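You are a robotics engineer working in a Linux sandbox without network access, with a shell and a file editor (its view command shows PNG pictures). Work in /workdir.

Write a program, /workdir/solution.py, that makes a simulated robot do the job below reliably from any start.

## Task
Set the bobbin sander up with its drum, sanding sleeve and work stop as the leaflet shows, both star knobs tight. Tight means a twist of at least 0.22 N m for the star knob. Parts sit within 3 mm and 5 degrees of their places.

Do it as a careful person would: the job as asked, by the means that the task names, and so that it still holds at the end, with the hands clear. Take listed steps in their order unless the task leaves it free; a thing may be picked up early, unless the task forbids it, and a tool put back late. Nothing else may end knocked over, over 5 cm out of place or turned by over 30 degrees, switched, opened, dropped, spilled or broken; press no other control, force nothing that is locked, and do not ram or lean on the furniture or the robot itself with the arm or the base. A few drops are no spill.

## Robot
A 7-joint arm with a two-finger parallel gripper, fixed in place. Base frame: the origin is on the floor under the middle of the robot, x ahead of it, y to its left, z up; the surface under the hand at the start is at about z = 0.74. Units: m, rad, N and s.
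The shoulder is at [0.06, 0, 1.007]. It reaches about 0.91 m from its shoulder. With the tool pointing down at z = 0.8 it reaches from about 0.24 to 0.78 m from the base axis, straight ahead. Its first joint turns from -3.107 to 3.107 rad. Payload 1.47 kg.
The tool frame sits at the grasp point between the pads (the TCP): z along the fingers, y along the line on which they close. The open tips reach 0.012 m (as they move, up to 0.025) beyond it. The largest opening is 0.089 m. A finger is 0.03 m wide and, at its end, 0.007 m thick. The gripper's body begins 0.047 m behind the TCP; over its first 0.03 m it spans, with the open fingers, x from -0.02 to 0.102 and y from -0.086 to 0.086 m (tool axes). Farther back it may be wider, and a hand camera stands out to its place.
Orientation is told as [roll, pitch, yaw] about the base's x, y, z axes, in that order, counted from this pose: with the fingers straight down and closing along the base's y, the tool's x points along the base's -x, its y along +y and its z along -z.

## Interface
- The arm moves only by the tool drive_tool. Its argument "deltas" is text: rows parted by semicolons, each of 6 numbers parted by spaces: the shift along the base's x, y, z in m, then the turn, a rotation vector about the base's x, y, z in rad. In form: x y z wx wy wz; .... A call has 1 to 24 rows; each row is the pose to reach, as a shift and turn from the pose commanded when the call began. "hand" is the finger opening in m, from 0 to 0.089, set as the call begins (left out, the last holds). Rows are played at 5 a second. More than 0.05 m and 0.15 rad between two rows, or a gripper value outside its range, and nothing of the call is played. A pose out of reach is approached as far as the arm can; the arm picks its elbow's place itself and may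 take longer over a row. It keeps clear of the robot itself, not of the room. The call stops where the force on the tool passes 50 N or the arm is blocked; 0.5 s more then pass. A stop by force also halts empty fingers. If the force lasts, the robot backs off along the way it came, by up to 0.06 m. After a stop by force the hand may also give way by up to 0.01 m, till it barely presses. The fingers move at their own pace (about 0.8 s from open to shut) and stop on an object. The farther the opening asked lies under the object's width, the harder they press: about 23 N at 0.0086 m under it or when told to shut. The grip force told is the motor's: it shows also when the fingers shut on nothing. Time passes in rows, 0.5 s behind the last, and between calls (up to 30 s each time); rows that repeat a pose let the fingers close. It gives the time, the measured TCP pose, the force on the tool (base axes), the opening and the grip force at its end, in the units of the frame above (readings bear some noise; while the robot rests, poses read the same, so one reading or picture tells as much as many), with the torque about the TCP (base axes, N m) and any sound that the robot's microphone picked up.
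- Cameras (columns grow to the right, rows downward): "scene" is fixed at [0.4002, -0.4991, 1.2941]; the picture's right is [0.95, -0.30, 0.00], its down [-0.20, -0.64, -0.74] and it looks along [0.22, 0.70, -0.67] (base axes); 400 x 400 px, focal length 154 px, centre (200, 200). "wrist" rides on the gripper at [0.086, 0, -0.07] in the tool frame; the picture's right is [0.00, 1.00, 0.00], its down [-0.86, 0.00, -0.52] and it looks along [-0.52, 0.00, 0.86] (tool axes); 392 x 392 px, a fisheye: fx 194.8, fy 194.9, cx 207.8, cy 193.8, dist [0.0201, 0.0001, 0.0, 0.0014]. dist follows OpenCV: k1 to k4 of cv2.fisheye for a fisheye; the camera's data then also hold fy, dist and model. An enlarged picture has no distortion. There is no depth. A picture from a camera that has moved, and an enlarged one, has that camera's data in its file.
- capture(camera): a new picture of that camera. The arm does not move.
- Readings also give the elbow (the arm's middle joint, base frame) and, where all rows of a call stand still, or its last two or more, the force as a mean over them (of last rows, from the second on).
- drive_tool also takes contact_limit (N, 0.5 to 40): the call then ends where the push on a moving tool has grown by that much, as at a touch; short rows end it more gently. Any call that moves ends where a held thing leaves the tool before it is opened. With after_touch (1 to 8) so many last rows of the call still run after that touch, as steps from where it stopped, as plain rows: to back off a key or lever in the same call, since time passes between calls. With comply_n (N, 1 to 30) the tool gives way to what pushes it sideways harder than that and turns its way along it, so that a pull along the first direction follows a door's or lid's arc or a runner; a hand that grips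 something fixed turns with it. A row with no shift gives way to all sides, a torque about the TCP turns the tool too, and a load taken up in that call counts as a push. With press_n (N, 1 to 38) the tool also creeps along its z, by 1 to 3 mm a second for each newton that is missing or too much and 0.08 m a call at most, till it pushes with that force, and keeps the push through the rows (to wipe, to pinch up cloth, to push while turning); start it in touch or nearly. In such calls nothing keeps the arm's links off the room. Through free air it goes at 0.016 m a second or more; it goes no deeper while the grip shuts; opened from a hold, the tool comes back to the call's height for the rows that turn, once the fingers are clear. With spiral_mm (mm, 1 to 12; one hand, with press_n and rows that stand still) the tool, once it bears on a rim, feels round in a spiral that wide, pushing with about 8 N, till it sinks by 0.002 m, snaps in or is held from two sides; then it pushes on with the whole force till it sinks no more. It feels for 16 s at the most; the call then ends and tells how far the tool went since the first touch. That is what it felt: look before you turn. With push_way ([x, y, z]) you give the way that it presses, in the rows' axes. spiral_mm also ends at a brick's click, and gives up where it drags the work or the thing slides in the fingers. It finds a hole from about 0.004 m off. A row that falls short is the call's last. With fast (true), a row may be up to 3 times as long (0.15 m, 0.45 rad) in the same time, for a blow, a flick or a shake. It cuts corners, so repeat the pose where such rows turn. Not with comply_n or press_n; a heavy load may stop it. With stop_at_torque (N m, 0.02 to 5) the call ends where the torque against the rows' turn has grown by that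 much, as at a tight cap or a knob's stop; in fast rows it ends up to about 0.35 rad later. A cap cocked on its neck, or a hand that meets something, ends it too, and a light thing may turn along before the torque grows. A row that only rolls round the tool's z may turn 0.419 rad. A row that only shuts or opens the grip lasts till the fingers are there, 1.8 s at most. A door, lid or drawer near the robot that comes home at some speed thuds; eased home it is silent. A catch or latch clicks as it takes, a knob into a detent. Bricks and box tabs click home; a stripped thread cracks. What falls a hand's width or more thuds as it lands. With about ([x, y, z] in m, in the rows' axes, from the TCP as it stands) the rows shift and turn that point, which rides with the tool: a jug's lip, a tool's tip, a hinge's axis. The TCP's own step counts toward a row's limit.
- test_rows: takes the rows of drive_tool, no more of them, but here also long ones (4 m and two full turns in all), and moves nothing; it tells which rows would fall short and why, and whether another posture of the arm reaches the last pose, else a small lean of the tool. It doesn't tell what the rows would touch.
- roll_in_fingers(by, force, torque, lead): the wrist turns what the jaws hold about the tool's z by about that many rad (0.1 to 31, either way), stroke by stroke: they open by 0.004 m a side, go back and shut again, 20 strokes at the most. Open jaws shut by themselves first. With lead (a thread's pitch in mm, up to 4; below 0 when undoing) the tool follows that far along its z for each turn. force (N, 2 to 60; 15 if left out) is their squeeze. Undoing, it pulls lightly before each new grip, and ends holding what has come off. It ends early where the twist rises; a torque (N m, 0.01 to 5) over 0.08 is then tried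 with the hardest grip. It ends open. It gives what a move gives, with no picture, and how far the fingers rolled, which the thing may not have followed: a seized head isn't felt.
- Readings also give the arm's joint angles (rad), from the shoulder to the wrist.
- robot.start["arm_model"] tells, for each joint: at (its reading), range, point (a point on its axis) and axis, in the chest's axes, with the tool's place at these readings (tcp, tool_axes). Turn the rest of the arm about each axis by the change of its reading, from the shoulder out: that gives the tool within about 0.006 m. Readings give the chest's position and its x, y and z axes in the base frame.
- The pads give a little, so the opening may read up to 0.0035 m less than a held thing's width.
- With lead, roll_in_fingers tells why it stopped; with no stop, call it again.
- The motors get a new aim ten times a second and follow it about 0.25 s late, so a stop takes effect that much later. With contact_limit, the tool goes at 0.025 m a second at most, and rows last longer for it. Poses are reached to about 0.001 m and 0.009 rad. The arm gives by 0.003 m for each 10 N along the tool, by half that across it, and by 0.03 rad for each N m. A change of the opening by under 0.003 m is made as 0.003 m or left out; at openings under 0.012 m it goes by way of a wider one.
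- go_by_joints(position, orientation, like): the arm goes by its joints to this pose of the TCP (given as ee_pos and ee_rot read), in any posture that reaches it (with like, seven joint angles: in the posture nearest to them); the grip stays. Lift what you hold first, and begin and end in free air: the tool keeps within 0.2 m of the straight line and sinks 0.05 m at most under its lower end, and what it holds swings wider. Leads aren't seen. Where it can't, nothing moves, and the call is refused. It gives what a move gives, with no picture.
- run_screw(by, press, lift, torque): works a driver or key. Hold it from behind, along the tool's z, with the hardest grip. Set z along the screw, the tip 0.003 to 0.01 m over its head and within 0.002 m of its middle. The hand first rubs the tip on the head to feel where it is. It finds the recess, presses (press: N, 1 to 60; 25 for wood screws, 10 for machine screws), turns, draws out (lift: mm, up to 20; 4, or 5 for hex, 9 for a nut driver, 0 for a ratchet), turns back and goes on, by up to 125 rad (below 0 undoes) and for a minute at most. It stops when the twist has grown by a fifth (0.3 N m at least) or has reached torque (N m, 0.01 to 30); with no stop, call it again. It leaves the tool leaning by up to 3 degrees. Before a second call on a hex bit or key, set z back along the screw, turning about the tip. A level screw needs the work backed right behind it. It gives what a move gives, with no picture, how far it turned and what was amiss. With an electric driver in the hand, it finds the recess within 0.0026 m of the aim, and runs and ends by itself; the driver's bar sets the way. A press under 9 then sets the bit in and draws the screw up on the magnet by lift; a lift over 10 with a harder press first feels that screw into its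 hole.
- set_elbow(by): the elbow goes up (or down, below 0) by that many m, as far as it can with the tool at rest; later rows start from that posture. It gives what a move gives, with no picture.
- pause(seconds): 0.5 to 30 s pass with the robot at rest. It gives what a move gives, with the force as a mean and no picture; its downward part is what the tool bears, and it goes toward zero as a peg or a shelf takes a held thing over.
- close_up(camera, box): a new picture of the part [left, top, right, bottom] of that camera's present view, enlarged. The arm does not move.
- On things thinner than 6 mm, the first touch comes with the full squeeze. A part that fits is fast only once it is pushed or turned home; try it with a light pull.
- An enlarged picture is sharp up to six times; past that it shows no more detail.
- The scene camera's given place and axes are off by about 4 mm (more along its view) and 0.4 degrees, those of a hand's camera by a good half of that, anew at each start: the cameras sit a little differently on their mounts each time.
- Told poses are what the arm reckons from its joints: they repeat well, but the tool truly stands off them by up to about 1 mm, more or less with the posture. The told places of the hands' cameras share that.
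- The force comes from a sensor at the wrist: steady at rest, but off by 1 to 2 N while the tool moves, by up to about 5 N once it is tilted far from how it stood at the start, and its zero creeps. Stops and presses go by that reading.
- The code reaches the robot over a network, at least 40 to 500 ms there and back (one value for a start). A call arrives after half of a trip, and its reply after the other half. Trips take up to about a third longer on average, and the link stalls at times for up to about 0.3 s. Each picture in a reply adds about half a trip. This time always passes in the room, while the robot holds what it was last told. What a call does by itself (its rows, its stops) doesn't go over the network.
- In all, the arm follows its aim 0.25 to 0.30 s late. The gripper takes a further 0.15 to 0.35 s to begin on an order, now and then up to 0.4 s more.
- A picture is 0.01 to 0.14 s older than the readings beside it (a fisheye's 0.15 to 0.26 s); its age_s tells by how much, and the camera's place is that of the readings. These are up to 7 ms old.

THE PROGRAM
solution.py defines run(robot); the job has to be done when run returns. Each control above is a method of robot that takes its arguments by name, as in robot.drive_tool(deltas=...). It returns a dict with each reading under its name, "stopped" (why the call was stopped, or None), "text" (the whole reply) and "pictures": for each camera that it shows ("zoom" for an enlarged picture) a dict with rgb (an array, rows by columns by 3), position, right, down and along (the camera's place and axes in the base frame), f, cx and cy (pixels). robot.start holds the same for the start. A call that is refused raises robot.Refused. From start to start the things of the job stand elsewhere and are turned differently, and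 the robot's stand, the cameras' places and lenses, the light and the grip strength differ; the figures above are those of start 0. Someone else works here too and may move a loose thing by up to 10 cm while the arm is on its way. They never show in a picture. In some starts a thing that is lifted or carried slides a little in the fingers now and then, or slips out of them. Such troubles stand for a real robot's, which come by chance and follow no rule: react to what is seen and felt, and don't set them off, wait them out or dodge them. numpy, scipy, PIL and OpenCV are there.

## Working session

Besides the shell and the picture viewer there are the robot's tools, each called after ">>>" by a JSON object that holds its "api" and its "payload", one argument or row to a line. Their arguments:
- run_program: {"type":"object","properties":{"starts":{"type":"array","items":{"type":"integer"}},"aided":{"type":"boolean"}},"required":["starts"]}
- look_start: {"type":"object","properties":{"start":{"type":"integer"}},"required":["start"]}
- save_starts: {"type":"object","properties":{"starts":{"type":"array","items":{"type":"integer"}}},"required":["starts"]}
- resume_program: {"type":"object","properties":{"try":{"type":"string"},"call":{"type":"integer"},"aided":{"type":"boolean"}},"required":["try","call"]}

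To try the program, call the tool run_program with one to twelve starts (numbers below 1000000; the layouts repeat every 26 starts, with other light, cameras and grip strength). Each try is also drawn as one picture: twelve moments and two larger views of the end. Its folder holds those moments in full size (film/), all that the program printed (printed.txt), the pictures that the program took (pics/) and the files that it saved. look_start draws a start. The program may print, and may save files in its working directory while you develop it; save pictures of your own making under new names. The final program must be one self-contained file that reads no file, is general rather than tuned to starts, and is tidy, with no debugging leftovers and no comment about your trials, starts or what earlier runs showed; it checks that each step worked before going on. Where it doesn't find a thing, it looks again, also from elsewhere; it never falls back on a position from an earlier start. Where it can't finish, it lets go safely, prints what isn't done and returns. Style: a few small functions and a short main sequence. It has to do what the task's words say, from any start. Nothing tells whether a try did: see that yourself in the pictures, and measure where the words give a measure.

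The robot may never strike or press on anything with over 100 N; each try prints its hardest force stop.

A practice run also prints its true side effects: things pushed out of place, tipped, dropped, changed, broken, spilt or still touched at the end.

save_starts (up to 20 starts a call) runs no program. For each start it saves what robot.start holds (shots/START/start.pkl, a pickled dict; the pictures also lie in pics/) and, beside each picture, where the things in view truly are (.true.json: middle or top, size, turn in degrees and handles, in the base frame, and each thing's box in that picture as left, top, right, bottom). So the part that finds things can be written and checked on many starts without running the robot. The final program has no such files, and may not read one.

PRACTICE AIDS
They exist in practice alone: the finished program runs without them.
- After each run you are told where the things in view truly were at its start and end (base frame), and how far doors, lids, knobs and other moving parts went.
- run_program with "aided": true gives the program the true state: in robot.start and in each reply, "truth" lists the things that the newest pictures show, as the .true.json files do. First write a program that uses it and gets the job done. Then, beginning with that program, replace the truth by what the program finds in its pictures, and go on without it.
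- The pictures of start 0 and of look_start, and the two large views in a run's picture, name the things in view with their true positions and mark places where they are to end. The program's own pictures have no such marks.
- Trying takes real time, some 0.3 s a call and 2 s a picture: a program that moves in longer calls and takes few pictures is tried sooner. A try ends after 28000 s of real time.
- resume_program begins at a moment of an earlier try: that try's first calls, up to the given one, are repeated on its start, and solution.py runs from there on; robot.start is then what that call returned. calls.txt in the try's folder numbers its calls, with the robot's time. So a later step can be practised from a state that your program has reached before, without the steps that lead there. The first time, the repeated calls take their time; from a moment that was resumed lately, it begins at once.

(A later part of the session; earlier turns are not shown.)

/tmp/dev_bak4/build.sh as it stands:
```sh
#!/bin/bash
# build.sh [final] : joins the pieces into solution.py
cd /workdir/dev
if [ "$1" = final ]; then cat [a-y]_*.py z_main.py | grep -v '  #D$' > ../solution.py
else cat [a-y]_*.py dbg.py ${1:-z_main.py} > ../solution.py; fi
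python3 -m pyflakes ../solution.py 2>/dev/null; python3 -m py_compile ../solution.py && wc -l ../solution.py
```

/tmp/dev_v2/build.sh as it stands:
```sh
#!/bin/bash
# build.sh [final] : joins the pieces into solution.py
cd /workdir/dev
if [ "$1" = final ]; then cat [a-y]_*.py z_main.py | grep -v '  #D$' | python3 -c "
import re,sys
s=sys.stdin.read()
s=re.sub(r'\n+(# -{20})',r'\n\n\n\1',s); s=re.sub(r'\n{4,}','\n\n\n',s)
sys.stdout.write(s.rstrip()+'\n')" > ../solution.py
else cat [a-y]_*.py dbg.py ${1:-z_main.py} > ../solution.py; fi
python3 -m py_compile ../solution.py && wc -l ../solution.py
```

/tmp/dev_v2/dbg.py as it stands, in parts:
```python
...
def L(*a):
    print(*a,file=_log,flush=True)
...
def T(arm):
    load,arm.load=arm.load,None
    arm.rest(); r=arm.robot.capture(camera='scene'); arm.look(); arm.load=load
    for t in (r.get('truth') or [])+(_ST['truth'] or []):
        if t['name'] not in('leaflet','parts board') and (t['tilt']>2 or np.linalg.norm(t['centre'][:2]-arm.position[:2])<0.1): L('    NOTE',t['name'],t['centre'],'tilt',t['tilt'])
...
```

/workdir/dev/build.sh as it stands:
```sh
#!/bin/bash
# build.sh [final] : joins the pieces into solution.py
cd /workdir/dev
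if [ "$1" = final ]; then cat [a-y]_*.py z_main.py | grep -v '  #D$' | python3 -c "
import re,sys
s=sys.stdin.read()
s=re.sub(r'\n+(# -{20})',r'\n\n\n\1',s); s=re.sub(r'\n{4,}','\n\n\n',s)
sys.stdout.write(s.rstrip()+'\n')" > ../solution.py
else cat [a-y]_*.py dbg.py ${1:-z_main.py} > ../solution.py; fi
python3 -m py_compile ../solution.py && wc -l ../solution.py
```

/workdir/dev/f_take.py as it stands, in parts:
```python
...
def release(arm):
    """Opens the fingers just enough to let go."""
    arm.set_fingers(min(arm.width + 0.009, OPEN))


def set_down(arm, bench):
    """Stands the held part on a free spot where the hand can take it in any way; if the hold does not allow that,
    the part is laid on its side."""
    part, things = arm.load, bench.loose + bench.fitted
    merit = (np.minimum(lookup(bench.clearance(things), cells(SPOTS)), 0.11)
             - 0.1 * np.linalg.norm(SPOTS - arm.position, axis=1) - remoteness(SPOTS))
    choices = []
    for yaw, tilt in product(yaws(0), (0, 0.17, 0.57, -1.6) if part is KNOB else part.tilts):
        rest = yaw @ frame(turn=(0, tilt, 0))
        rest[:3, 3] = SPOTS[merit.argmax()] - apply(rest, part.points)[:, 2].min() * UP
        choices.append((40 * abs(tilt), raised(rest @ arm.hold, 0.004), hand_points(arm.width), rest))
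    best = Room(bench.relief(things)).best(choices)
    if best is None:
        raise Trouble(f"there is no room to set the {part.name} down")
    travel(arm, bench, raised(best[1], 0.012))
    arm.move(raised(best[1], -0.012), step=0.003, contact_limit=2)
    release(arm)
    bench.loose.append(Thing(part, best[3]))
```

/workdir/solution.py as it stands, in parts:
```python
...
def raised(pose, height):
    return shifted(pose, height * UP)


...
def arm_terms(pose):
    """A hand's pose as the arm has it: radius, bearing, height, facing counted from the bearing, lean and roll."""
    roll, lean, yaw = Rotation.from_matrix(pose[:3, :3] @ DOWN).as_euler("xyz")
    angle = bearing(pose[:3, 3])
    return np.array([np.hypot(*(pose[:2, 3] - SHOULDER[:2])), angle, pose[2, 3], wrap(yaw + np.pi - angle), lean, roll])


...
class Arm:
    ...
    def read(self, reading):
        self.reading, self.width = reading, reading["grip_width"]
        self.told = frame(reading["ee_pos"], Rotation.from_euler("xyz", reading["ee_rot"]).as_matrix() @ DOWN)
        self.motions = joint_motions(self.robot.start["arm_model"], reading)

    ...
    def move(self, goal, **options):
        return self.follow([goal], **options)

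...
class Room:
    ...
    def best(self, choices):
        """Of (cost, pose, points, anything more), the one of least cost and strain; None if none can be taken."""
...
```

>>> {"api": "run_program", "payload": {
  "starts": [32,33,34,35,36,37,38,39,40,41,42,43]
}}

```text
start 32: the program ran to its end; ended at 1182 s after 410 calls; force stops 0; side effects: none; picture: runs/046_start32/film.png
truly, at the start (base frame, m): drum washer middle [0.258, 0.61, 0.765], turned -30.0 degrees; throat ring middle [0.345, 0.671, 0.766], turned -30.0 degrees; rubber drum middle [0.704, 0.164, 0.785], turned 116.0 degrees; sanding sleeve middle [0.783, 0.25, 0.785], turned 48.0 degrees; drum washer middle [0.334, 0.565, 0.765], turned -30.0 degrees; work stop middle [0.611, 0.296, 0.751], turned -50.0 degrees; star knob middle [0.729, 0.09, 0.753], turned 153.0 degrees; star knob middle [0.484, 0.146, 0.753], turned 18.0 degrees
truly, at the end (base frame, m): drum washer middle [0.491, 0.435, 0.849], turned -57.0 degrees; throat ring middle [0.492, 0.435, 0.762], turned -37.0 degrees; sanding sleeve middle [0.492, 0.435, 0.801], turned 76.0 degrees; work stop middle [0.42, 0.506, 0.777], turned -45.0 degrees; star knob middle [0.394, 0.479, 0.801], turned -121.0 degrees; star knob middle [0.491, 0.435, 0.865], turned 15.0 degrees; parts board middle [0.324, 0.634, 0.753], turned -30.0 degrees; leaflet middle [0.708, 0.625, 0.873], turned -46.0 degrees
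The sander is set up.

start 33: the program ran to its end; ended at 1118 s after 462 calls; force stops 0; side effects: none; picture: runs/046_start33/film.png
truly, at the start (base frame, m): drum washer middle [0.577, 0.403, 0.765], turned -65.0 degrees; throat ring middle [0.684, 0.404, 0.766], turned -65.0 degrees; rubber drum middle [0.596, -0.152, 0.785], turned -95.0 degrees; sanding sleeve middle [0.488, -0.298, 0.785], turned 107.0 degrees; drum washer middle [0.614, 0.323, 0.765], turned -65.0 degrees; work stop middle [0.447, -0.11, 0.751], turned 136.0 degrees; star knob middle [0.691, -0.223, 0.753], turned -161.0 degrees; star knob middle [0.288, -0.181, 0.753], turned 106.0 degrees
truly, at the end (base frame, m): drum washer middle [0.555, 0.11, 0.849], turned -105.0 degrees; throat ring middle [0.554, 0.11, 0.762], turned -95.0 degrees; sanding sleeve middle [0.556, 0.11, 0.801], turned 158.0 degrees; work stop middle [0.554, 0.21, 0.777], turned 90.0 degrees; star knob middle [0.555, 0.11, 0.865], turned -120.0 degrees; star knob middle [0.517, 0.21, 0.801], turned 134.0 degrees; parts board middle [0.645, 0.386, 0.753], turned -65.0 degrees; leaflet middle [0.831, 0.048, 0.873], turned -93.0 degrees
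Trying again, as the fingers touched something beside the star knob.
The sander is set up.

start 34: the program ran to its end; ended at 1122 s after 460 calls; force stops 0; side effects: none; picture: runs/046_start34/film.png
truly, at the start (base frame, m): drum washer middle [0.5, 0.276, 0.765], turned -82.0 degrees; throat ring middle [0.602, 0.245, 0.766], turned -82.0 degrees; rubber drum middle [0.557, -0.431, 0.785], turned 165.0 degrees; sanding sleeve middle [0.413, -0.076, 0.785], turned -109.0 degrees; drum washer middle [0.512, 0.189, 0.765], turned -82.0 degrees; work stop middle [0.5, -0.247, 0.751], turned -100.0 degrees; star knob middle [0.517, -0.326, 0.753], turned 109.0 degrees; star knob middle [0.693, -0.292, 0.753], turned 160.0 degrees; parts board middle [0.56, 0.24, 0.753], turned -82.0 degrees
truly, at the end (base frame, m): drum washer middle [0.605, -0.039, 0.849], turned -130.0 degrees; throat ring middle [0.605, -0.04, 0.762], turned -162.0 degrees; sanding sleeve middle [0.605, -0.039, 0.801], turned -100.0 degrees; work stop middle [0.605, 0.06, 0.777], turned -90.0 degrees; star knob middle [0.567, 0.06, 0.801], turned 109.0 degrees; star knob middle [0.605, -0.04, 0.865], turned 148.0 degrees; parts board middle [0.56, 0.24, 0.753], turned -82.0 degrees; leaflet middle [0.868, 0.03, 0.873], turned -106.0 degrees
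Trying again, as the work stop does not lie between the fingers as expected.
Trying again, as the work stop does not lie between the fingers as expected.
The sander is set up.

start 35: the program ran to its end; ended at 1140 s after 428 calls; force stops 0; side effects: none; picture: runs/046_start35/film.png
truly, at the start (base frame, m): drum washer middle [0.422, 0.42, 0.765], turned -111.0 degrees; throat ring middle [0.497, 0.344, 0.766], turned -111.0 degrees; rubber drum middle [0.412, -0.108, 0.785], turned 93.0 degrees; sanding sleeve middle [0.682, -0.099, 0.785], turned 153.0 degrees; drum washer middle [0.39, 0.338, 0.765], turned -111.0 degrees; work stop middle [0.544, -0.09, 0.751], turned 77.0 degrees; star knob middle [0.582, -0.171, 0.753], turned -9.0 degrees; star knob middle [0.362, 0.071, 0.753], turned -122.0 degrees
truly, at the end (base frame, m): drum washer middle [0.555, 0.11, 0.849], turned -162.0 degrees; throat ring middle [0.555, 0.11, 0.762], turned -82.0 degrees; sanding sleeve middle [0.555, 0.11, 0.801], turned 165.0 degrees; work stop middle [0.555, 0.211, 0.777], turned 90.0 degrees; star knob middle [0.517, 0.21, 0.801], turned 15.0 degrees; star knob middle [0.555, 0.11, 0.865], turned -131.0 degrees; parts board middle [0.457, 0.36, 0.753], turned -111.0 degrees; leaflet middle [0.776, 0.187, 0.873], turned -94.0 degrees
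Trying again, as the fingers touched something beside the work stop.
The sander is set up.

start 36: the program ran to its end; ended at 1456 s after 670 calls; force stops 0; side effects: none; picture: runs/046_start36/film.png
truly, at the start (base frame, m): drum washer middle [0.048, 0.662, 0.765], turned -39.0 degrees; throat ring middle [0.143, 0.71, 0.766], turned -39.0 degrees; rubber drum middle [0.322, 0.198, 0.785], turned -121.0 degrees; sanding sleeve middle [0.631, 0.413, 0.785], turned -40.0 degrees; drum washer middle [0.117, 0.607, 0.765], turned -39.0 degrees; work stop middle [0.262, 0.334, 0.751], turned -127.0 degrees; star knob middle [0.463, 0.237, 0.753], turned 164.0 degrees; star knob middle [0.76, 0.461, 0.753], turned -45.0 degrees; parts board middle [0.117, 0.677, 0.753], turned -39.0 degrees
truly, at the end (base frame, m): drum washer middle [0.386, 0.541, 0.849], turned -65.0 degrees; throat ring middle [0.385, 0.541, 0.762], turned -54.0 degrees; sanding sleeve middle [0.386, 0.541, 0.801], turned -14.0 degrees; work stop middle [0.314, 0.611, 0.777], turned 135.0 degrees; star knob middle [0.385, 0.541, 0.865], turned 153.0 degrees; star knob middle [0.629, 0.37, 0.758], turned -62.0 degrees
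Trying again, as the stud's star knob needs another hold.
Trying again, as the stud's star knob needs another hold.
Trying again, as the stud's star knob needs another hold.
Trying again, as the stud's star knob needs another hold.
Trying again, as the stud's star knob needs another hold.
Trying again, as the stud's star knob needs another hold.
Trying again, as the stud's star knob needs another hold.
Trying again, as the stud's star knob needs another hold.
Trying again, as the stud's star knob needs another hold.
Trying again, as the stud's star knob needs another hold.
Trying again, as the stud's star knob needs another hold.
Trying again, as the stud's star knob needs another hold.
Stopped, as the stud's star knob could not be fitted. Not done: stud's star knob

start 37: the program ran to its end; ended at 1121 s after 410 calls; force stops 0; side effects: none; picture: runs/046_start37/film.png
truly, at the start (base frame, m): drum washer middle [0.583, 0.538, 0.765], turned -113.0 degrees; throat ring middle [0.654, 0.459, 0.766], turned -113.0 degrees; rubber drum middle [0.716, -0.052, 0.785], turned 76.0 degrees; sanding sleeve middle [0.6, -0.26, 0.785], turned 13.0 degrees; drum washer middle [0.548, 0.457, 0.765], turned -113.0 degrees; work stop middle [0.423, -0.166, 0.751], turned -138.0 degrees; star knob middle [0.546, 0.036, 0.753], turned 161.0 degrees; star knob middle [0.325, 0.036, 0.753], turned -75.0 degrees; parts board middle [0.615, 0.476, 0.753], turned -113.0 degrees
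truly, at the end (base frame, m): drum washer middle [0.555, 0.21, 0.849], turned -125.0 degrees; throat ring middle [0.555, 0.21, 0.762], turned -151.0 degrees; sanding sleeve middle [0.555, 0.211, 0.801], turned 63.0 degrees; work stop middle [0.555, 0.311, 0.777], turned -90.0 degrees; star knob middle [0.555, 0.21, 0.865], turned -127.0 degrees; star knob middle [0.517, 0.31, 0.801], turned -29.0 degrees; parts board middle [0.615, 0.476, 0.753], turned -113.0 degrees; leaflet middle [0.855, 0.255, 0.873], turned -89.0 degrees
The sander is set up.

start 38: the program ran to its end; ended at 1053 s after 387 calls; force stops 0; side effects: none; picture: runs/046_start38/film.png
truly, at the start (base frame, m): drum washer middle [0.595, 0.404, 0.765], turned -89.0 degrees; throat ring middle [0.693, 0.361, 0.766], turned -89.0 degrees; rubber drum middle [0.587, -0.12, 0.785], turned 179.0 degrees; sanding sleeve middle [0.533, -0.252, 0.785], turned -104.0 degrees; drum washer middle [0.596, 0.316, 0.765], turned -89.0 degrees; work stop middle [0.368, -0.192, 0.751], turned 132.0 degrees; star knob middle [0.41, -0.343, 0.753], turned -77.0 degrees; star knob middle [0.716, -0.231, 0.753], turned -149.0 degrees
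truly, at the end (base frame, m): drum washer middle [0.605, 0.06, 0.849], turned -112.0 degrees; throat ring middle [0.605, 0.059, 0.762], turned -141.0 degrees; sanding sleeve middle [0.606, 0.061, 0.801], turned -75.0 degrees; work stop middle [0.605, 0.161, 0.777], turned 90.0 degrees; star knob middle [0.567, 0.16, 0.801], turned -47.0 degrees; star knob middle [0.605, 0.06, 0.865], turned -151.0 degrees; parts board middle [0.65, 0.36, 0.753], turned -89.0 degrees; leaflet middle [0.889, 0.076, 0.873], turned -80.0 degrees
The sander is set up.

start 39: the program ran to its end; ended at 1082 s after 395 calls; force stops 0; side effects: none; picture: runs/046_start39/film.png
truly, at the start (base frame, m): drum washer middle [0.522, 0.401, 0.765], turned -59.0 degrees; throat ring middle [0.627, 0.413, 0.766], turned -59.0 degrees; rubber drum middle [0.727, -0.236, 0.785], turned 34.0 degrees; sanding sleeve middle [0.275, -0.207, 0.785], turned -146.0 degrees; drum washer middle [0.567, 0.326, 0.765], turned -59.0 degrees; work stop middle [0.439, -0.129, 0.751], turned 171.0 degrees; star knob middle [0.514, -0.283, 0.753], turned 108.0 degrees; star knob middle [0.564, -0.092, 0.753], turned -142.0 degrees
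truly, at the end (base frame, m): drum washer middle [0.555, 0.11, 0.849], turned -101.0 degrees; throat ring middle [0.555, 0.11, 0.762], turned -139.0 degrees; sanding sleeve middle [0.555, 0.11, 0.801], turned -86.0 degrees; work stop middle [0.555, 0.211, 0.777], turned -90.0 degrees; star knob middle [0.517, 0.21, 0.801], turned 133.0 degrees; star knob middle [0.555, 0.11, 0.865], turned -133.0 degrees; parts board middle [0.591, 0.391, 0.753], turned -59.0 degrees; leaflet middle [0.824, 0.151, 0.873], turned -91.0 degrees
The sander is set up.

start 40: the program ran to its end; ended at 1132 s after 422 calls; force stops 0; side effects: none; picture: runs/046_start40/film.png
truly, at the start (base frame, m): drum washer middle [0.447, 0.309, 0.765], turned -62.0 degrees; throat ring middle [0.554, 0.315, 0.766], turned -62.0 degrees; rubber drum middle [0.487, -0.21, 0.785], turned 77.0 degrees; sanding sleeve middle [0.765, -0.288, 0.785], turned -62.0 degrees; drum washer middle [0.488, 0.231, 0.765], turned -62.0 degrees; work stop middle [0.648, -0.162, 0.751], turned 86.0 degrees; star knob middle [0.459, -0.054, 0.753], turned -96.0 degrees; star knob middle [0.345, -0.222, 0.753], turned -84.0 degrees
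truly, at the end (base frame, m): drum washer middle [0.605, 0.011, 0.849], turned -121.0 degrees; throat ring middle [0.605, 0.009, 0.762], turned -114.0 degrees; sanding sleeve middle [0.605, 0.01, 0.801], turned -42.0 degrees; work stop middle [0.605, 0.11, 0.777], turned 90.0 degrees; star knob middle [0.605, 0.01, 0.865], turned -151.0 degrees; star knob middle [0.567, 0.11, 0.801], turned -46.0 degrees; parts board middle [0.516, 0.296, 0.753], turned -62.0 degrees; leaflet middle [0.866, 0.102, 0.873], turned -98.0 degrees
Trying again, as the work stop had to be drawn clear.
The sander is set up.

start 41: the program ran to its end; ended at 1342 s after 477 calls; force stops 0; side effects: none; picture: runs/046_start41/film.png
truly, at the start (base frame, m): drum washer middle [0.136, 0.648, 0.765], turned -45.0 degrees; throat ring middle [0.236, 0.684, 0.766], turned -45.0 degrees; rubber drum middle [0.474, 0.168, 0.785], turned -70.0 degrees; sanding sleeve middle [0.657, 0.221, 0.785], turned -95.0 degrees; drum washer middle [0.198, 0.585, 0.765], turned -45.0 degrees; work stop middle [0.618, 0.393, 0.751], turned -137.0 degrees; star knob middle [0.51, 0.349, 0.753], turned 110.0 degrees; star knob middle [0.752, 0.157, 0.753], turned -137.0 degrees
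truly, at the end (base frame, m): drum washer middle [0.456, 0.541, 0.849], turned -90.0 degrees; throat ring middle [0.456, 0.541, 0.762], turned -68.0 degrees; sanding sleeve middle [0.456, 0.541, 0.801], turned -71.0 degrees; work stop middle [0.385, 0.612, 0.777], turned -45.0 degrees; star knob middle [0.456, 0.541, 0.865], turned 14.0 degrees; star knob middle [0.359, 0.585, 0.801], turned -61.0 degrees; parts board middle [0.206, 0.655, 0.753], turned -45.0 degrees; leaflet middle [0.605, 0.732, 0.873], turned -32.0 degrees
Trying again, as the arm stopped on its way: it fell short.
Trying again, as the arm stopped on its way: it fell short.
The sander is set up.

start 42: the program ran to its end; ended at 1196 s after 420 calls; force stops 0; side effects: none; picture: runs/046_start42/film.png
truly, at the start (base frame, m): drum washer middle [0.651, 0.387, 0.765], turned -93.0 degrees; throat ring middle [0.746, 0.338, 0.766], turned -93.0 degrees; rubber drum middle [0.463, -0.247, 0.785], turned -95.0 degrees; sanding sleeve middle [0.728, -0.167, 0.785], turned -169.0 degrees; drum washer middle [0.646, 0.3, 0.765], turned -93.0 degrees; work stop middle [0.454, -0.092, 0.751], turned 37.0 degrees; star knob middle [0.658, -0.059, 0.753], turned -59.0 degrees; star knob middle [0.639, -0.201, 0.753], turned 12.0 degrees
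truly, at the end (base frame, m): drum washer middle [0.605, 0.11, 0.849], turned -124.0 degrees; throat ring middle [0.605, 0.11, 0.762], turned -73.0 degrees; sanding sleeve middle [0.606, 0.111, 0.801], turned -147.0 degrees; work stop middle [0.605, 0.21, 0.777], turned 90.0 degrees; star knob middle [0.605, 0.11, 0.865], turned -4.0 degrees; star knob middle [0.567, 0.21, 0.801], turned 73.0 degrees; parts board middle [0.703, 0.34, 0.753], turned -93.0 degrees; leaflet middle [0.906, 0.01, 0.873], turned -87.0 degrees
Trying again, as the star knob had to be drawn clear.
The sander is set up.

start 43: the program ran to its end; ended at 1107 s after 466 calls; force stops 0; side effects: none; picture: runs/046_start43/film.png
truly, at the start (base frame, m): drum washer middle [0.138, 0.524, 0.765], turned -38.0 degrees; throat ring middle [0.232, 0.574, 0.766], turned -38.0 degrees; rubber drum middle [0.353, 0.276, 0.785], turned -24.0 degrees; sanding sleeve middle [0.721, 0.181, 0.785], turned 134.0 degrees; drum washer middle [0.207, 0.47, 0.765], turned -38.0 degrees; work stop middle [0.531, 0.097, 0.751], turned 64.0 degrees; star knob middle [0.62, 0.313, 0.753], turned 165.0 degrees; star knob middle [0.43, 0.161, 0.753], turned -48.0 degrees; parts board middle [0.206, 0.54, 0.753], turned -38.0 degrees
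truly, at the end (base frame, m): drum washer middle [0.456, 0.47, 0.849], turned -72.0 degrees; throat ring middle [0.456, 0.47, 0.762], turned -95.0 degrees; sanding sleeve middle [0.456, 0.47, 0.801], turned 158.0 degrees; work stop middle [0.385, 0.541, 0.777], turned 135.0 degrees; star knob middle [0.456, 0.47, 0.865], turned 140.0 degrees; star knob middle [0.359, 0.514, 0.801], turned 0.0 degrees; parts board middle [0.206, 0.54, 0.753], turned -38.0 degrees; leaflet middle [0.605, 0.725, 0.873], turned -46.0 degrees
Trying again, as the star knob does not lie between the fingers as expected.
The sander is set up.
```

```bash
cd /workdir && cat dev/pics.py; ls runs/046_start36 runs/046_start36/pics | head -20; ls runs/046_start36/pics | wc -l; sed -n 1,3p runs/046_start36/calls.txt | cut -c1-300; awk 'NR>=345 && NR<=440' runs/046_start36/calls.txt | cut -c1-130
```

```text
import sys,glob
from PIL import Image, ImageDraw
d=sys.argv[1]; cols=int(sys.argv[2]); size=int(sys.argv[3]); ns=sys.argv[4:]
M=Image.new('RGB',(cols*size,(len(ns)+cols-1)//cols*size))
for i,n in enumerate(ns):
    dd,n=(n.split(':') if ':' in n else (d,n))
    f=glob.glob(f'/workdir/runs/{dd}/pics/{int(n):03d}_*.png')[0]
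    im=Image.open(f).convert('RGB').resize((size,size),Image.LANCZOS); ImageDraw.Draw(im).text((2,2),n,fill=(255,255,0)); M.paste(im,(i%cols*size,i//cols*size))
M.save('/tmp/a.png')
runs/046_start36:
calls.txt
film
film.png
pics
printed.txt
solution.py

runs/046_start36/pics:
000_scene.json
000_scene.png
000_wrist.json
000_wrist.png
005_wrist.json
005_wrist.png
010_wrist.json
010_wrist.png
014_wrist.json
014_wrist.png
019_wrist.json
362
1 2.7 s go_by_joints
2 3.9 s pause
3 5.2 s pause
345 848.6 s pause
346 848.9 s capture
347 849.2 s close_up
348 852.0 s drive_tool
349 853.4 s pause
350 853.6 s capture
351 853.9 s close_up
352 859.2 s drive_tool
353 861.6 s drive_tool
354 862.8 s pause
355 864.0 s pause
356 864.2 s capture
357 869.7 s drive_tool
358 871.0 s pause
359 872.2 s pause
360 872.4 s capture
361 873.0 s close_up
362 876.0 s drive_tool
363 878.3 s drive_tool
364 883.2 s drive_tool
365 884.5 s pause
366 885.7 s pause
367 886.0 s capture
368 886.3 s close_up
369 887.4 s drive_tool
370 890.0 s drive_tool
371 891.4 s drive_tool
372 895.9 s drive_tool
373 898.2 s drive_tool
374 900.5 s drive_tool
375 901.9 s drive_tool
376 907.3 s drive_tool
377 909.6 s drive_tool
378 910.9 s pause
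379 911.1 s capture
380 911.4 s close_up
381 914.3 s drive_tool
382 915.5 s pause
383 915.8 s capture
384 916.1 s close_up
385 921.7 s drive_tool
386 923.9 s drive_tool
387 925.1 s pause
388 926.3 s pause
389 926.6 s capture
390 927.5 s close_up
391 930.5 s drive_tool
392 933.1 s drive_tool
393 937.8 s drive_tool
394 939.1 s pause
395 940.3 s pause
396 940.6 s capture
397 940.9 s close_up
398 942.0 s drive_tool
399 944.6 s drive_tool
400 946.0 s drive_tool
401 949.7 s drive_tool
402 951.9 s drive_tool
403 954.3 s drive_tool
404 955.9 s drive_tool
405 960.6 s drive_tool
406 963.0 s drive_tool
407 964.3 s pause
408 965.5 s pause
409 965.7 s capture
410 966.1 s close_up
411 968.7 s drive_tool
412 969.9 s pause
413 970.2 s capture
414 970.5 s close_up
415 976.0 s drive_tool
416 978.1 s drive_tool
417 979.3 s pause
418 980.6 s pause
419 980.8 s capture
420 981.7 s close_up
421 984.6 s drive_tool
422 987.4 s drive_tool
423 992.1 s drive_tool
424 993.4 s pause
425 994.6 s pause
426 994.8 s capture
427 995.2 s close_up
428 996.4 s drive_tool
429 998.9 s drive_tool
430 1000.3 s drive_tool
431 1004.1 s drive_tool
432 1006.4 s drive_tool
433 1008.7 s drive_tool
434 1010.3 s drive_tool
435 1015.6 s drive_tool
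436 1018.0 s drive_tool
437 1019.2 s pause
438 1020.5 s pause
439 1020.7 s capture
440 1021.0 s close_up
```

View /workdir/runs/046_start36/film.png

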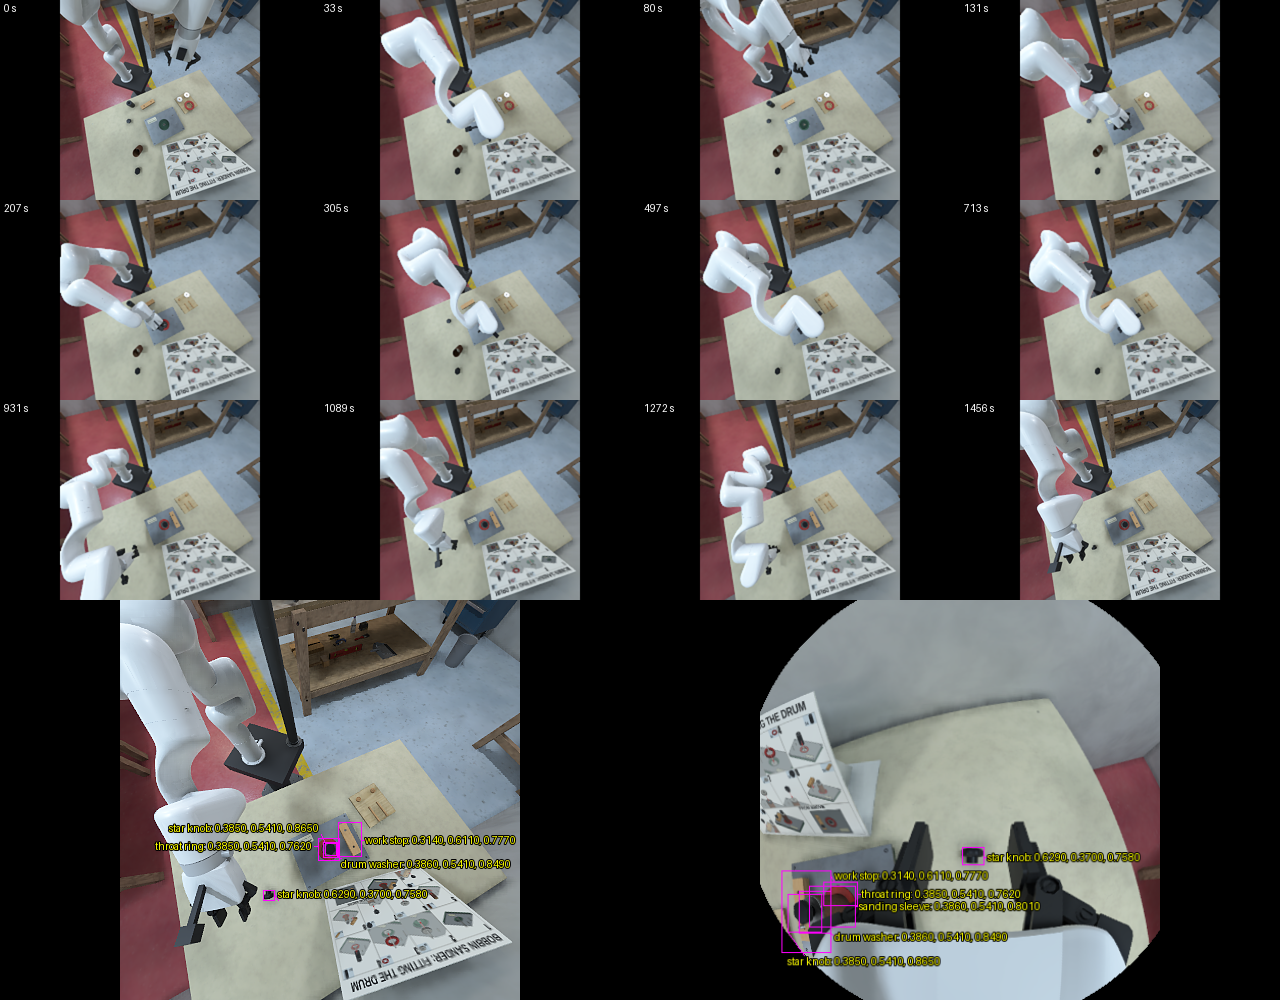

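```bash
cd /workdir && ls runs/046_start36/pics/*zoom.png | sed 's/.*\///; s/_zoom.png//' | awk '$1>=355' | tr '\n' ' '; python3 dev/pics.py 046_start36 6 260 360 361 367 368 389 390 396 397 419 420 426 427 $(ls runs/046_start36/pics/*zoom.png | sed 's/.*\///; s/_zoom.png//' | awk '$1>=445' | head -12)
```

```text
356 361 372 377 383 394 398 408 416 428 432 438 446 459 463 470 477 490 494 501 507 520 524 531 538 551 556 563 570 583 587 592 599 611 615 621 627 640 645 651 658 674 678 684 690 702 707 713 720 Traceback (most recent call last):
  File "/workdir/dev/pics.py", line 7, in <module>
    f=glob.glob(f'/workdir/runs/{dd}/pics/{int(n):03d}_*.png')[0]
      ~~~~~~~~~~~~~~~~~~~~~~~~~~~~~~~~~~~~~~~~~~~~~~~~~~~~~~~~^^^
IndexError: list index out of range
```

View /tmp/a.png

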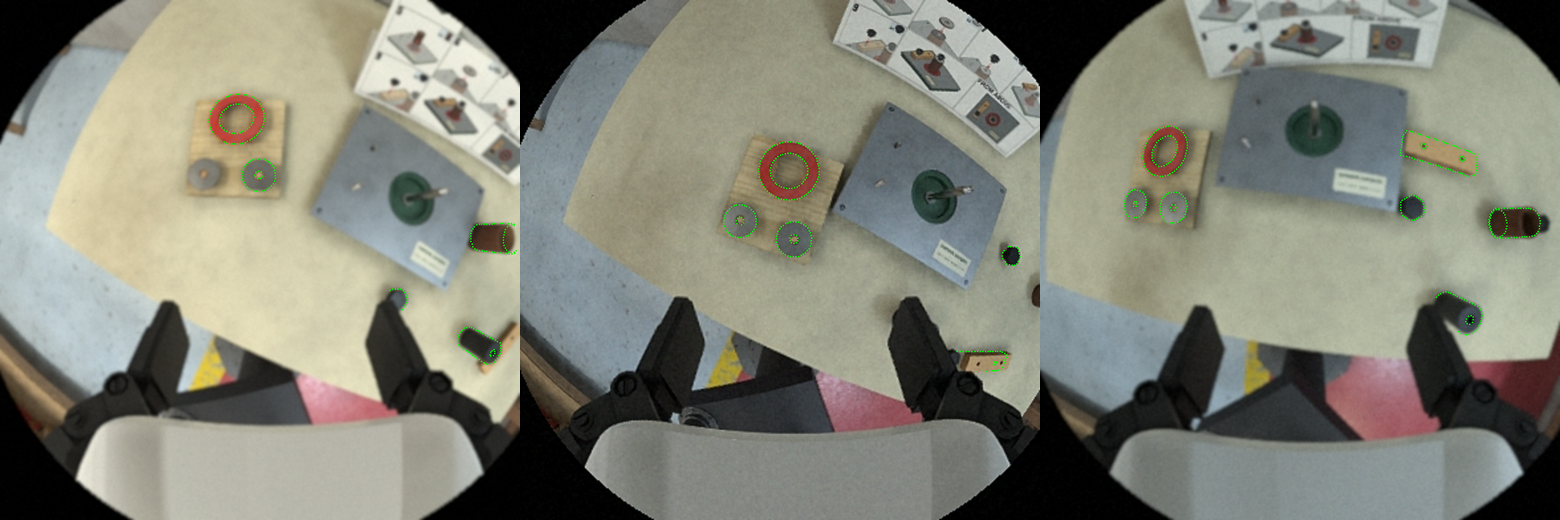

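```bash
cd /workdir && python3 dev/pics.py 046_start36 6 260 372 377 383 394 398 408 416 428 432 438 446 459 463 470 477 490 494 501 507 520 524 531 538 720
```

```text
(no output)
```

View /tmp/a.png

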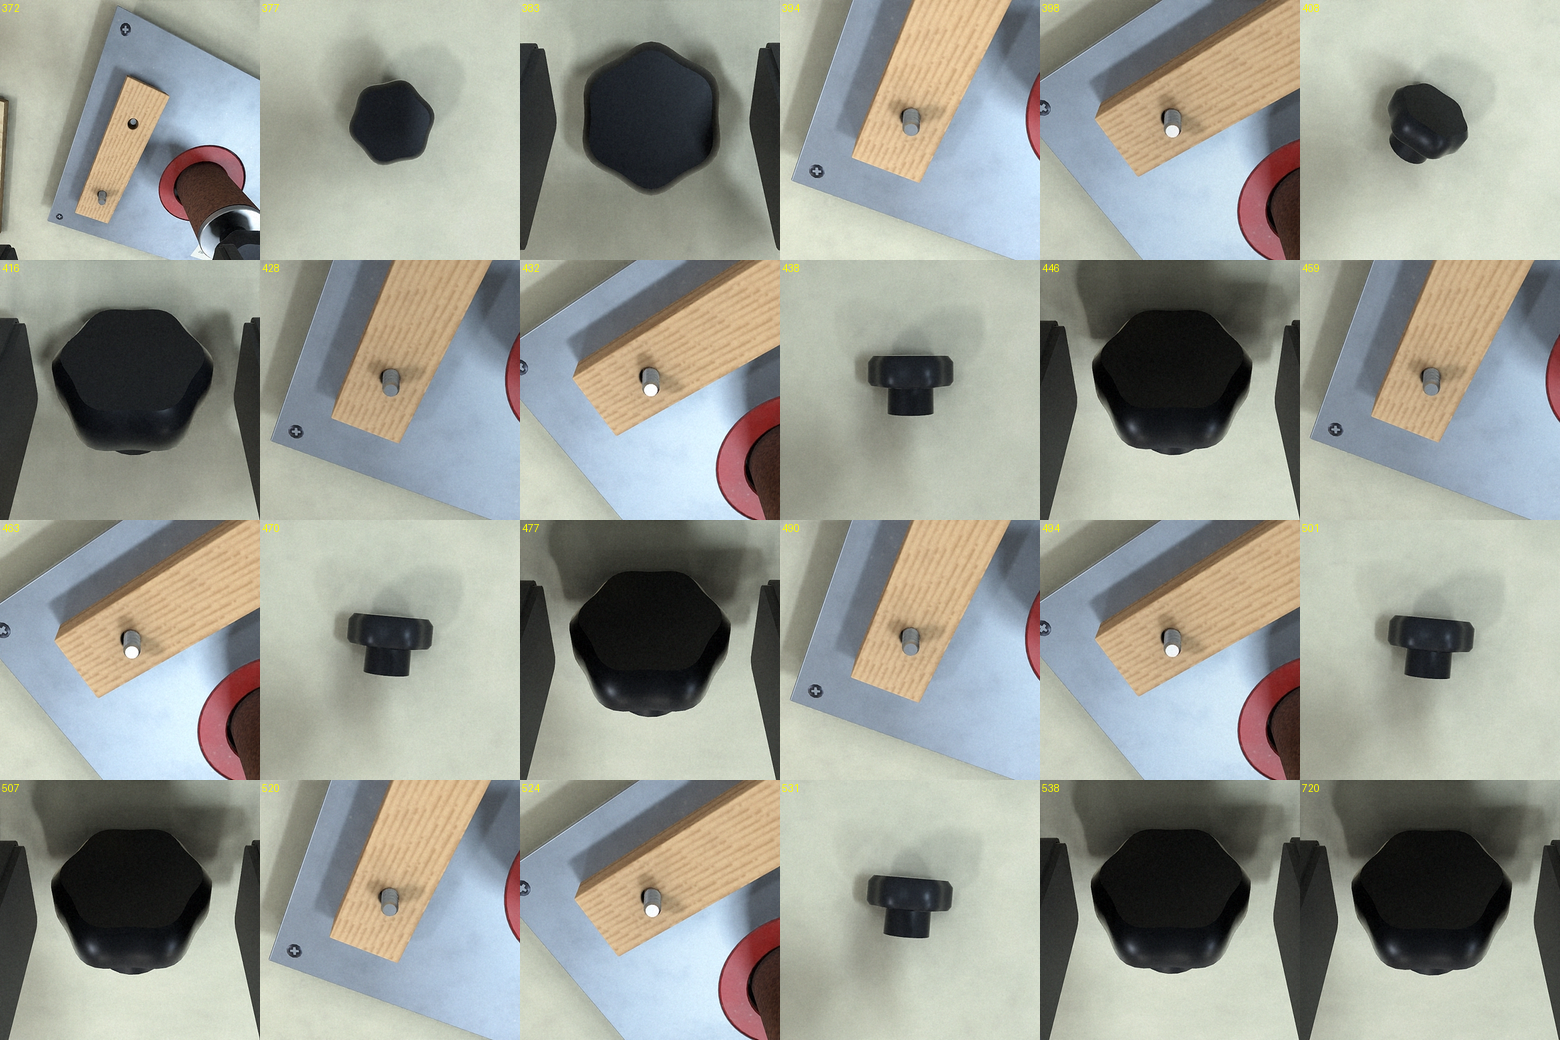

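```bash
cd /workdir && cp solution.py /tmp/final_v2.py && python3 - <<'EOF'
def sub(f,a,b):
    s=open(f).read(); assert s.count(a)==1,(f,a,s.count(a)); open(f,'w').write(s.replace(a,b))
sub('dev/f_take.py','''    arm.move(raised(best[1], -0.012), step=0.003, contact_limit=2)
    release(arm)
''','''    L("    setdown", arm_terms(best[1]), best[0], best[3][:3, 3]); T(arm)  #D
    arm.move(raised(best[1], -0.012), step=0.003, contact_limit=2)
    T(arm)  #D
    release(arm)
    T(arm)  #D
''')
EOF
dev/build.sh
```

```text
1561 ../solution.py
```

>>> {"api": "run_program", "payload": {
  "starts": [36,41],
  "aided": true
}}

```text
start 36: the program ran to its end; ended at 1608 s after 687 calls; force stops 0; side effects: none; picture: runs/047_start36/film.png
truly, at the start (base frame, m): drum washer middle [0.048, 0.662, 0.765], turned -39.0 degrees; throat ring middle [0.143, 0.71, 0.766], turned -39.0 degrees; rubber drum middle [0.322, 0.198, 0.785], turned -121.0 degrees; sanding sleeve middle [0.631, 0.413, 0.785], turned -40.0 degrees; drum washer middle [0.117, 0.607, 0.765], turned -39.0 degrees; work stop middle [0.262, 0.334, 0.751], turned -127.0 degrees; star knob middle [0.463, 0.237, 0.753], turned 164.0 degrees; star knob middle [0.76, 0.461, 0.753], turned -45.0 degrees; parts board middle [0.117, 0.677, 0.753], turned -39.0 degrees
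truly, at the end (base frame, m): drum washer middle [0.385, 0.541, 0.849], turned -51.0 degrees; throat ring middle [0.385, 0.541, 0.762], turned -55.0 degrees; sanding sleeve middle [0.386, 0.541, 0.801], turned -14.0 degrees; work stop middle [0.314, 0.611, 0.777], turned 135.0 degrees; star knob middle [0.385, 0.541, 0.865], turned 153.0 degrees; star knob middle [0.288, 0.585, 0.801], turned -17.0 degrees; parts board middle [0.117, 0.677, 0.753], turned -39.0 degrees; leaflet middle [0.513, 0.804, 0.873], turned -56.0 degrees
Trying again, as the washer slipped out of the fingers.
Trying again, as the washer does not lie between the fingers as expected.
Trying again, as the washer does not lie between the fingers as expected.
Trying again, as the washer does not lie between the fingers as expected.
Trying again, as the washer had to be drawn clear.
Trying again, as the washer had to be drawn clear.
Trying again, as the washer does not lie between the fingers as expected.
Trying again, as the stud's star knob needs another hold.
The sander is set up.

start 41: the program ran to its end; ended at 1275 s after 480 calls; force stops 0; side effects: none; picture: runs/047_start41/film.png
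truly, at the start (base frame, m): drum washer middle [0.136, 0.648, 0.765], turned -45.0 degrees; throat ring middle [0.236, 0.684, 0.766], turned -45.0 degrees; rubber drum middle [0.474, 0.168, 0.785], turned -70.0 degrees; sanding sleeve middle [0.657, 0.221, 0.785], turned -95.0 degrees; drum washer middle [0.198, 0.585, 0.765], turned -45.0 degrees; work stop middle [0.618, 0.393, 0.751], turned -137.0 degrees; star knob middle [0.51, 0.349, 0.753], turned 110.0 degrees; star knob middle [0.752, 0.157, 0.753], turned -137.0 degrees
truly, at the end (base frame, m): drum washer middle [0.456, 0.541, 0.849], turned -81.0 degrees; throat ring middle [0.456, 0.541, 0.762], turned -69.0 degrees; sanding sleeve middle [0.457, 0.542, 0.801], turned -69.0 degrees; work stop middle [0.385, 0.612, 0.777], turned -45.0 degrees; star knob middle [0.456, 0.541, 0.865], turned 15.0 degrees; star knob middle [0.359, 0.585, 0.801], turned -62.0 degrees; parts board middle [0.206, 0.655, 0.753], turned -45.0 degrees; leaflet middle [0.605, 0.732, 0.873], turned -32.0 degrees
Trying again, as the arm stopped on its way: it fell short.
Trying again, as the work stop does not lie between the fingers as expected.
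The sander is set up.
```

```bash
cd /workdir && grep -n -B7 -A3 "TROUBLE" runs/047_start41/log.txt | grep -v pause | cut -c1-330
```

```text
140-  #86 close_up
141-    between throat ring @86 [0.2369 0.6838 0.766 ] q=0.90 tilt=[0.1 0. ] | true [0.236, 0.684, 0.766] tilt 0 yaw -45.0 err=[ 0.9 -0.2  0. ]
142-  #87 drive {'contact_limit': 4, 'n': 1} t=169.8 p=[0.2004, 0.6842, 0.7942] r=[0.007, 0.803, -1.742] F=[-0.7, 0.1, 0.3] T=[-0.03, -0.04, -0.06] w=0.0343 g=0.1 J=[1.2, 0.8, 0.2, 1.9, 0.3, -0.3, -0.4] 
143-  #88 drive {'hand': 0.0065, 'n': 6} t=172.3 p=[0.2011, 0.6843, 0.793] r=[0.003, 0.801, -1.742] F=[-0.2, -0.2, 0.2] T=[0.0, 0.01, -0.04] w=0.0164 g=17.3 J=[1.2, 0.8, 0.2, 1.9, 0.3, -0.3, -0.4] mean force: [-0.35, -0.28, 0.12]
144-  #89 drive {'n': 3} t=173.8 p=[0.2006, 0.6838, 0.8073] r=[0.005, 0.801, -1.742] F=[-0.2, -0.1, -0.6] T=[0.02, 0.0, -0.04] w=0.0164 g=17.4 J=[1.2, 0.7, 0.2, 1.9, 0.3, -0.3, -0.4] 
145-  #90 drive {'contact_limit': 10, 'n': 20} t=189.8 p=[0.3861, 0.5352, 0.9187] r=[0.004, 0.801, -2.91] F=[0.6, -0.2, -0.1] T=[0.02, 0.1, 0.02] w=0.0164 g=17.1 J=[1.3, 0.8, 0.1, 1.3, 2.1, -1.0, -1.4] 
146-  #91 drive {'contact_limit': 10, 'n': 4} t=192.8 p=[0.428, 0.5602, 0.9195] r=[-0.002, 0.806, -3.016] F=[0.8, -0.3, 0.1] T=[0.01, 0.15, 0.06] w=0.0164 g=17.4 J=[1.1, 1.2, 0.6, 0.6, 1.8, -1.3, -1.7] out of reach, approached as far as the arm can: row 3 (row 3: the arm is stretched; short by 0.027 m and 0.035 rad)
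147:TROUBLE the arm stopped on its way: it fell short
150-  #94 capture
--
513-    hold work stop 0.0 [ 0.6807  0.6289  0.7727 -1.4559  0.7    -0.0003] (0.058,) 0.042
514-  #347 drive {'hand': 0.058, 'n': 6} t=852.8 p=[0.6165, 0.3943, 0.8792] r=[0.005, 0.705, 2.319] F=[0.8, -0.2, 0.3] T=[0.04, 0.12, -0.06] w=0.0577 g=0.0 J=[1.1, 0.9, -0.4, 1.1, -0.4, 1.2, 1.8] mean force: [0.98, -0.31, 0.35]
515-  #348 drive {'contact_limit': 4, 'n': 4} t=857.8 p=[0.6112, 0.4004, 0.7737] r=[-0.005, 0.703, 2.311] F=[1.0, -0.5, 0.4] T=[0.08, 0.14, -0.05] w=0.0577 g=0.0 J=[1.1, 1.1, -0.4, 1.1, -0.4, 1.1, 1.9] 
517-  #350 capture
518-  #351 close_up
519-    between work stop @351 [0.6176 0.3925 0.751 ] q=0.77 tilt=[-0. -0.] | true [0.618, 0.393, 0.751] tilt 0 yaw -137.0 err=[-0.4 -0.5  0. ]
520:TROUBLE the work stop does not lie between the fingers as expected
522-  #353 capture
```

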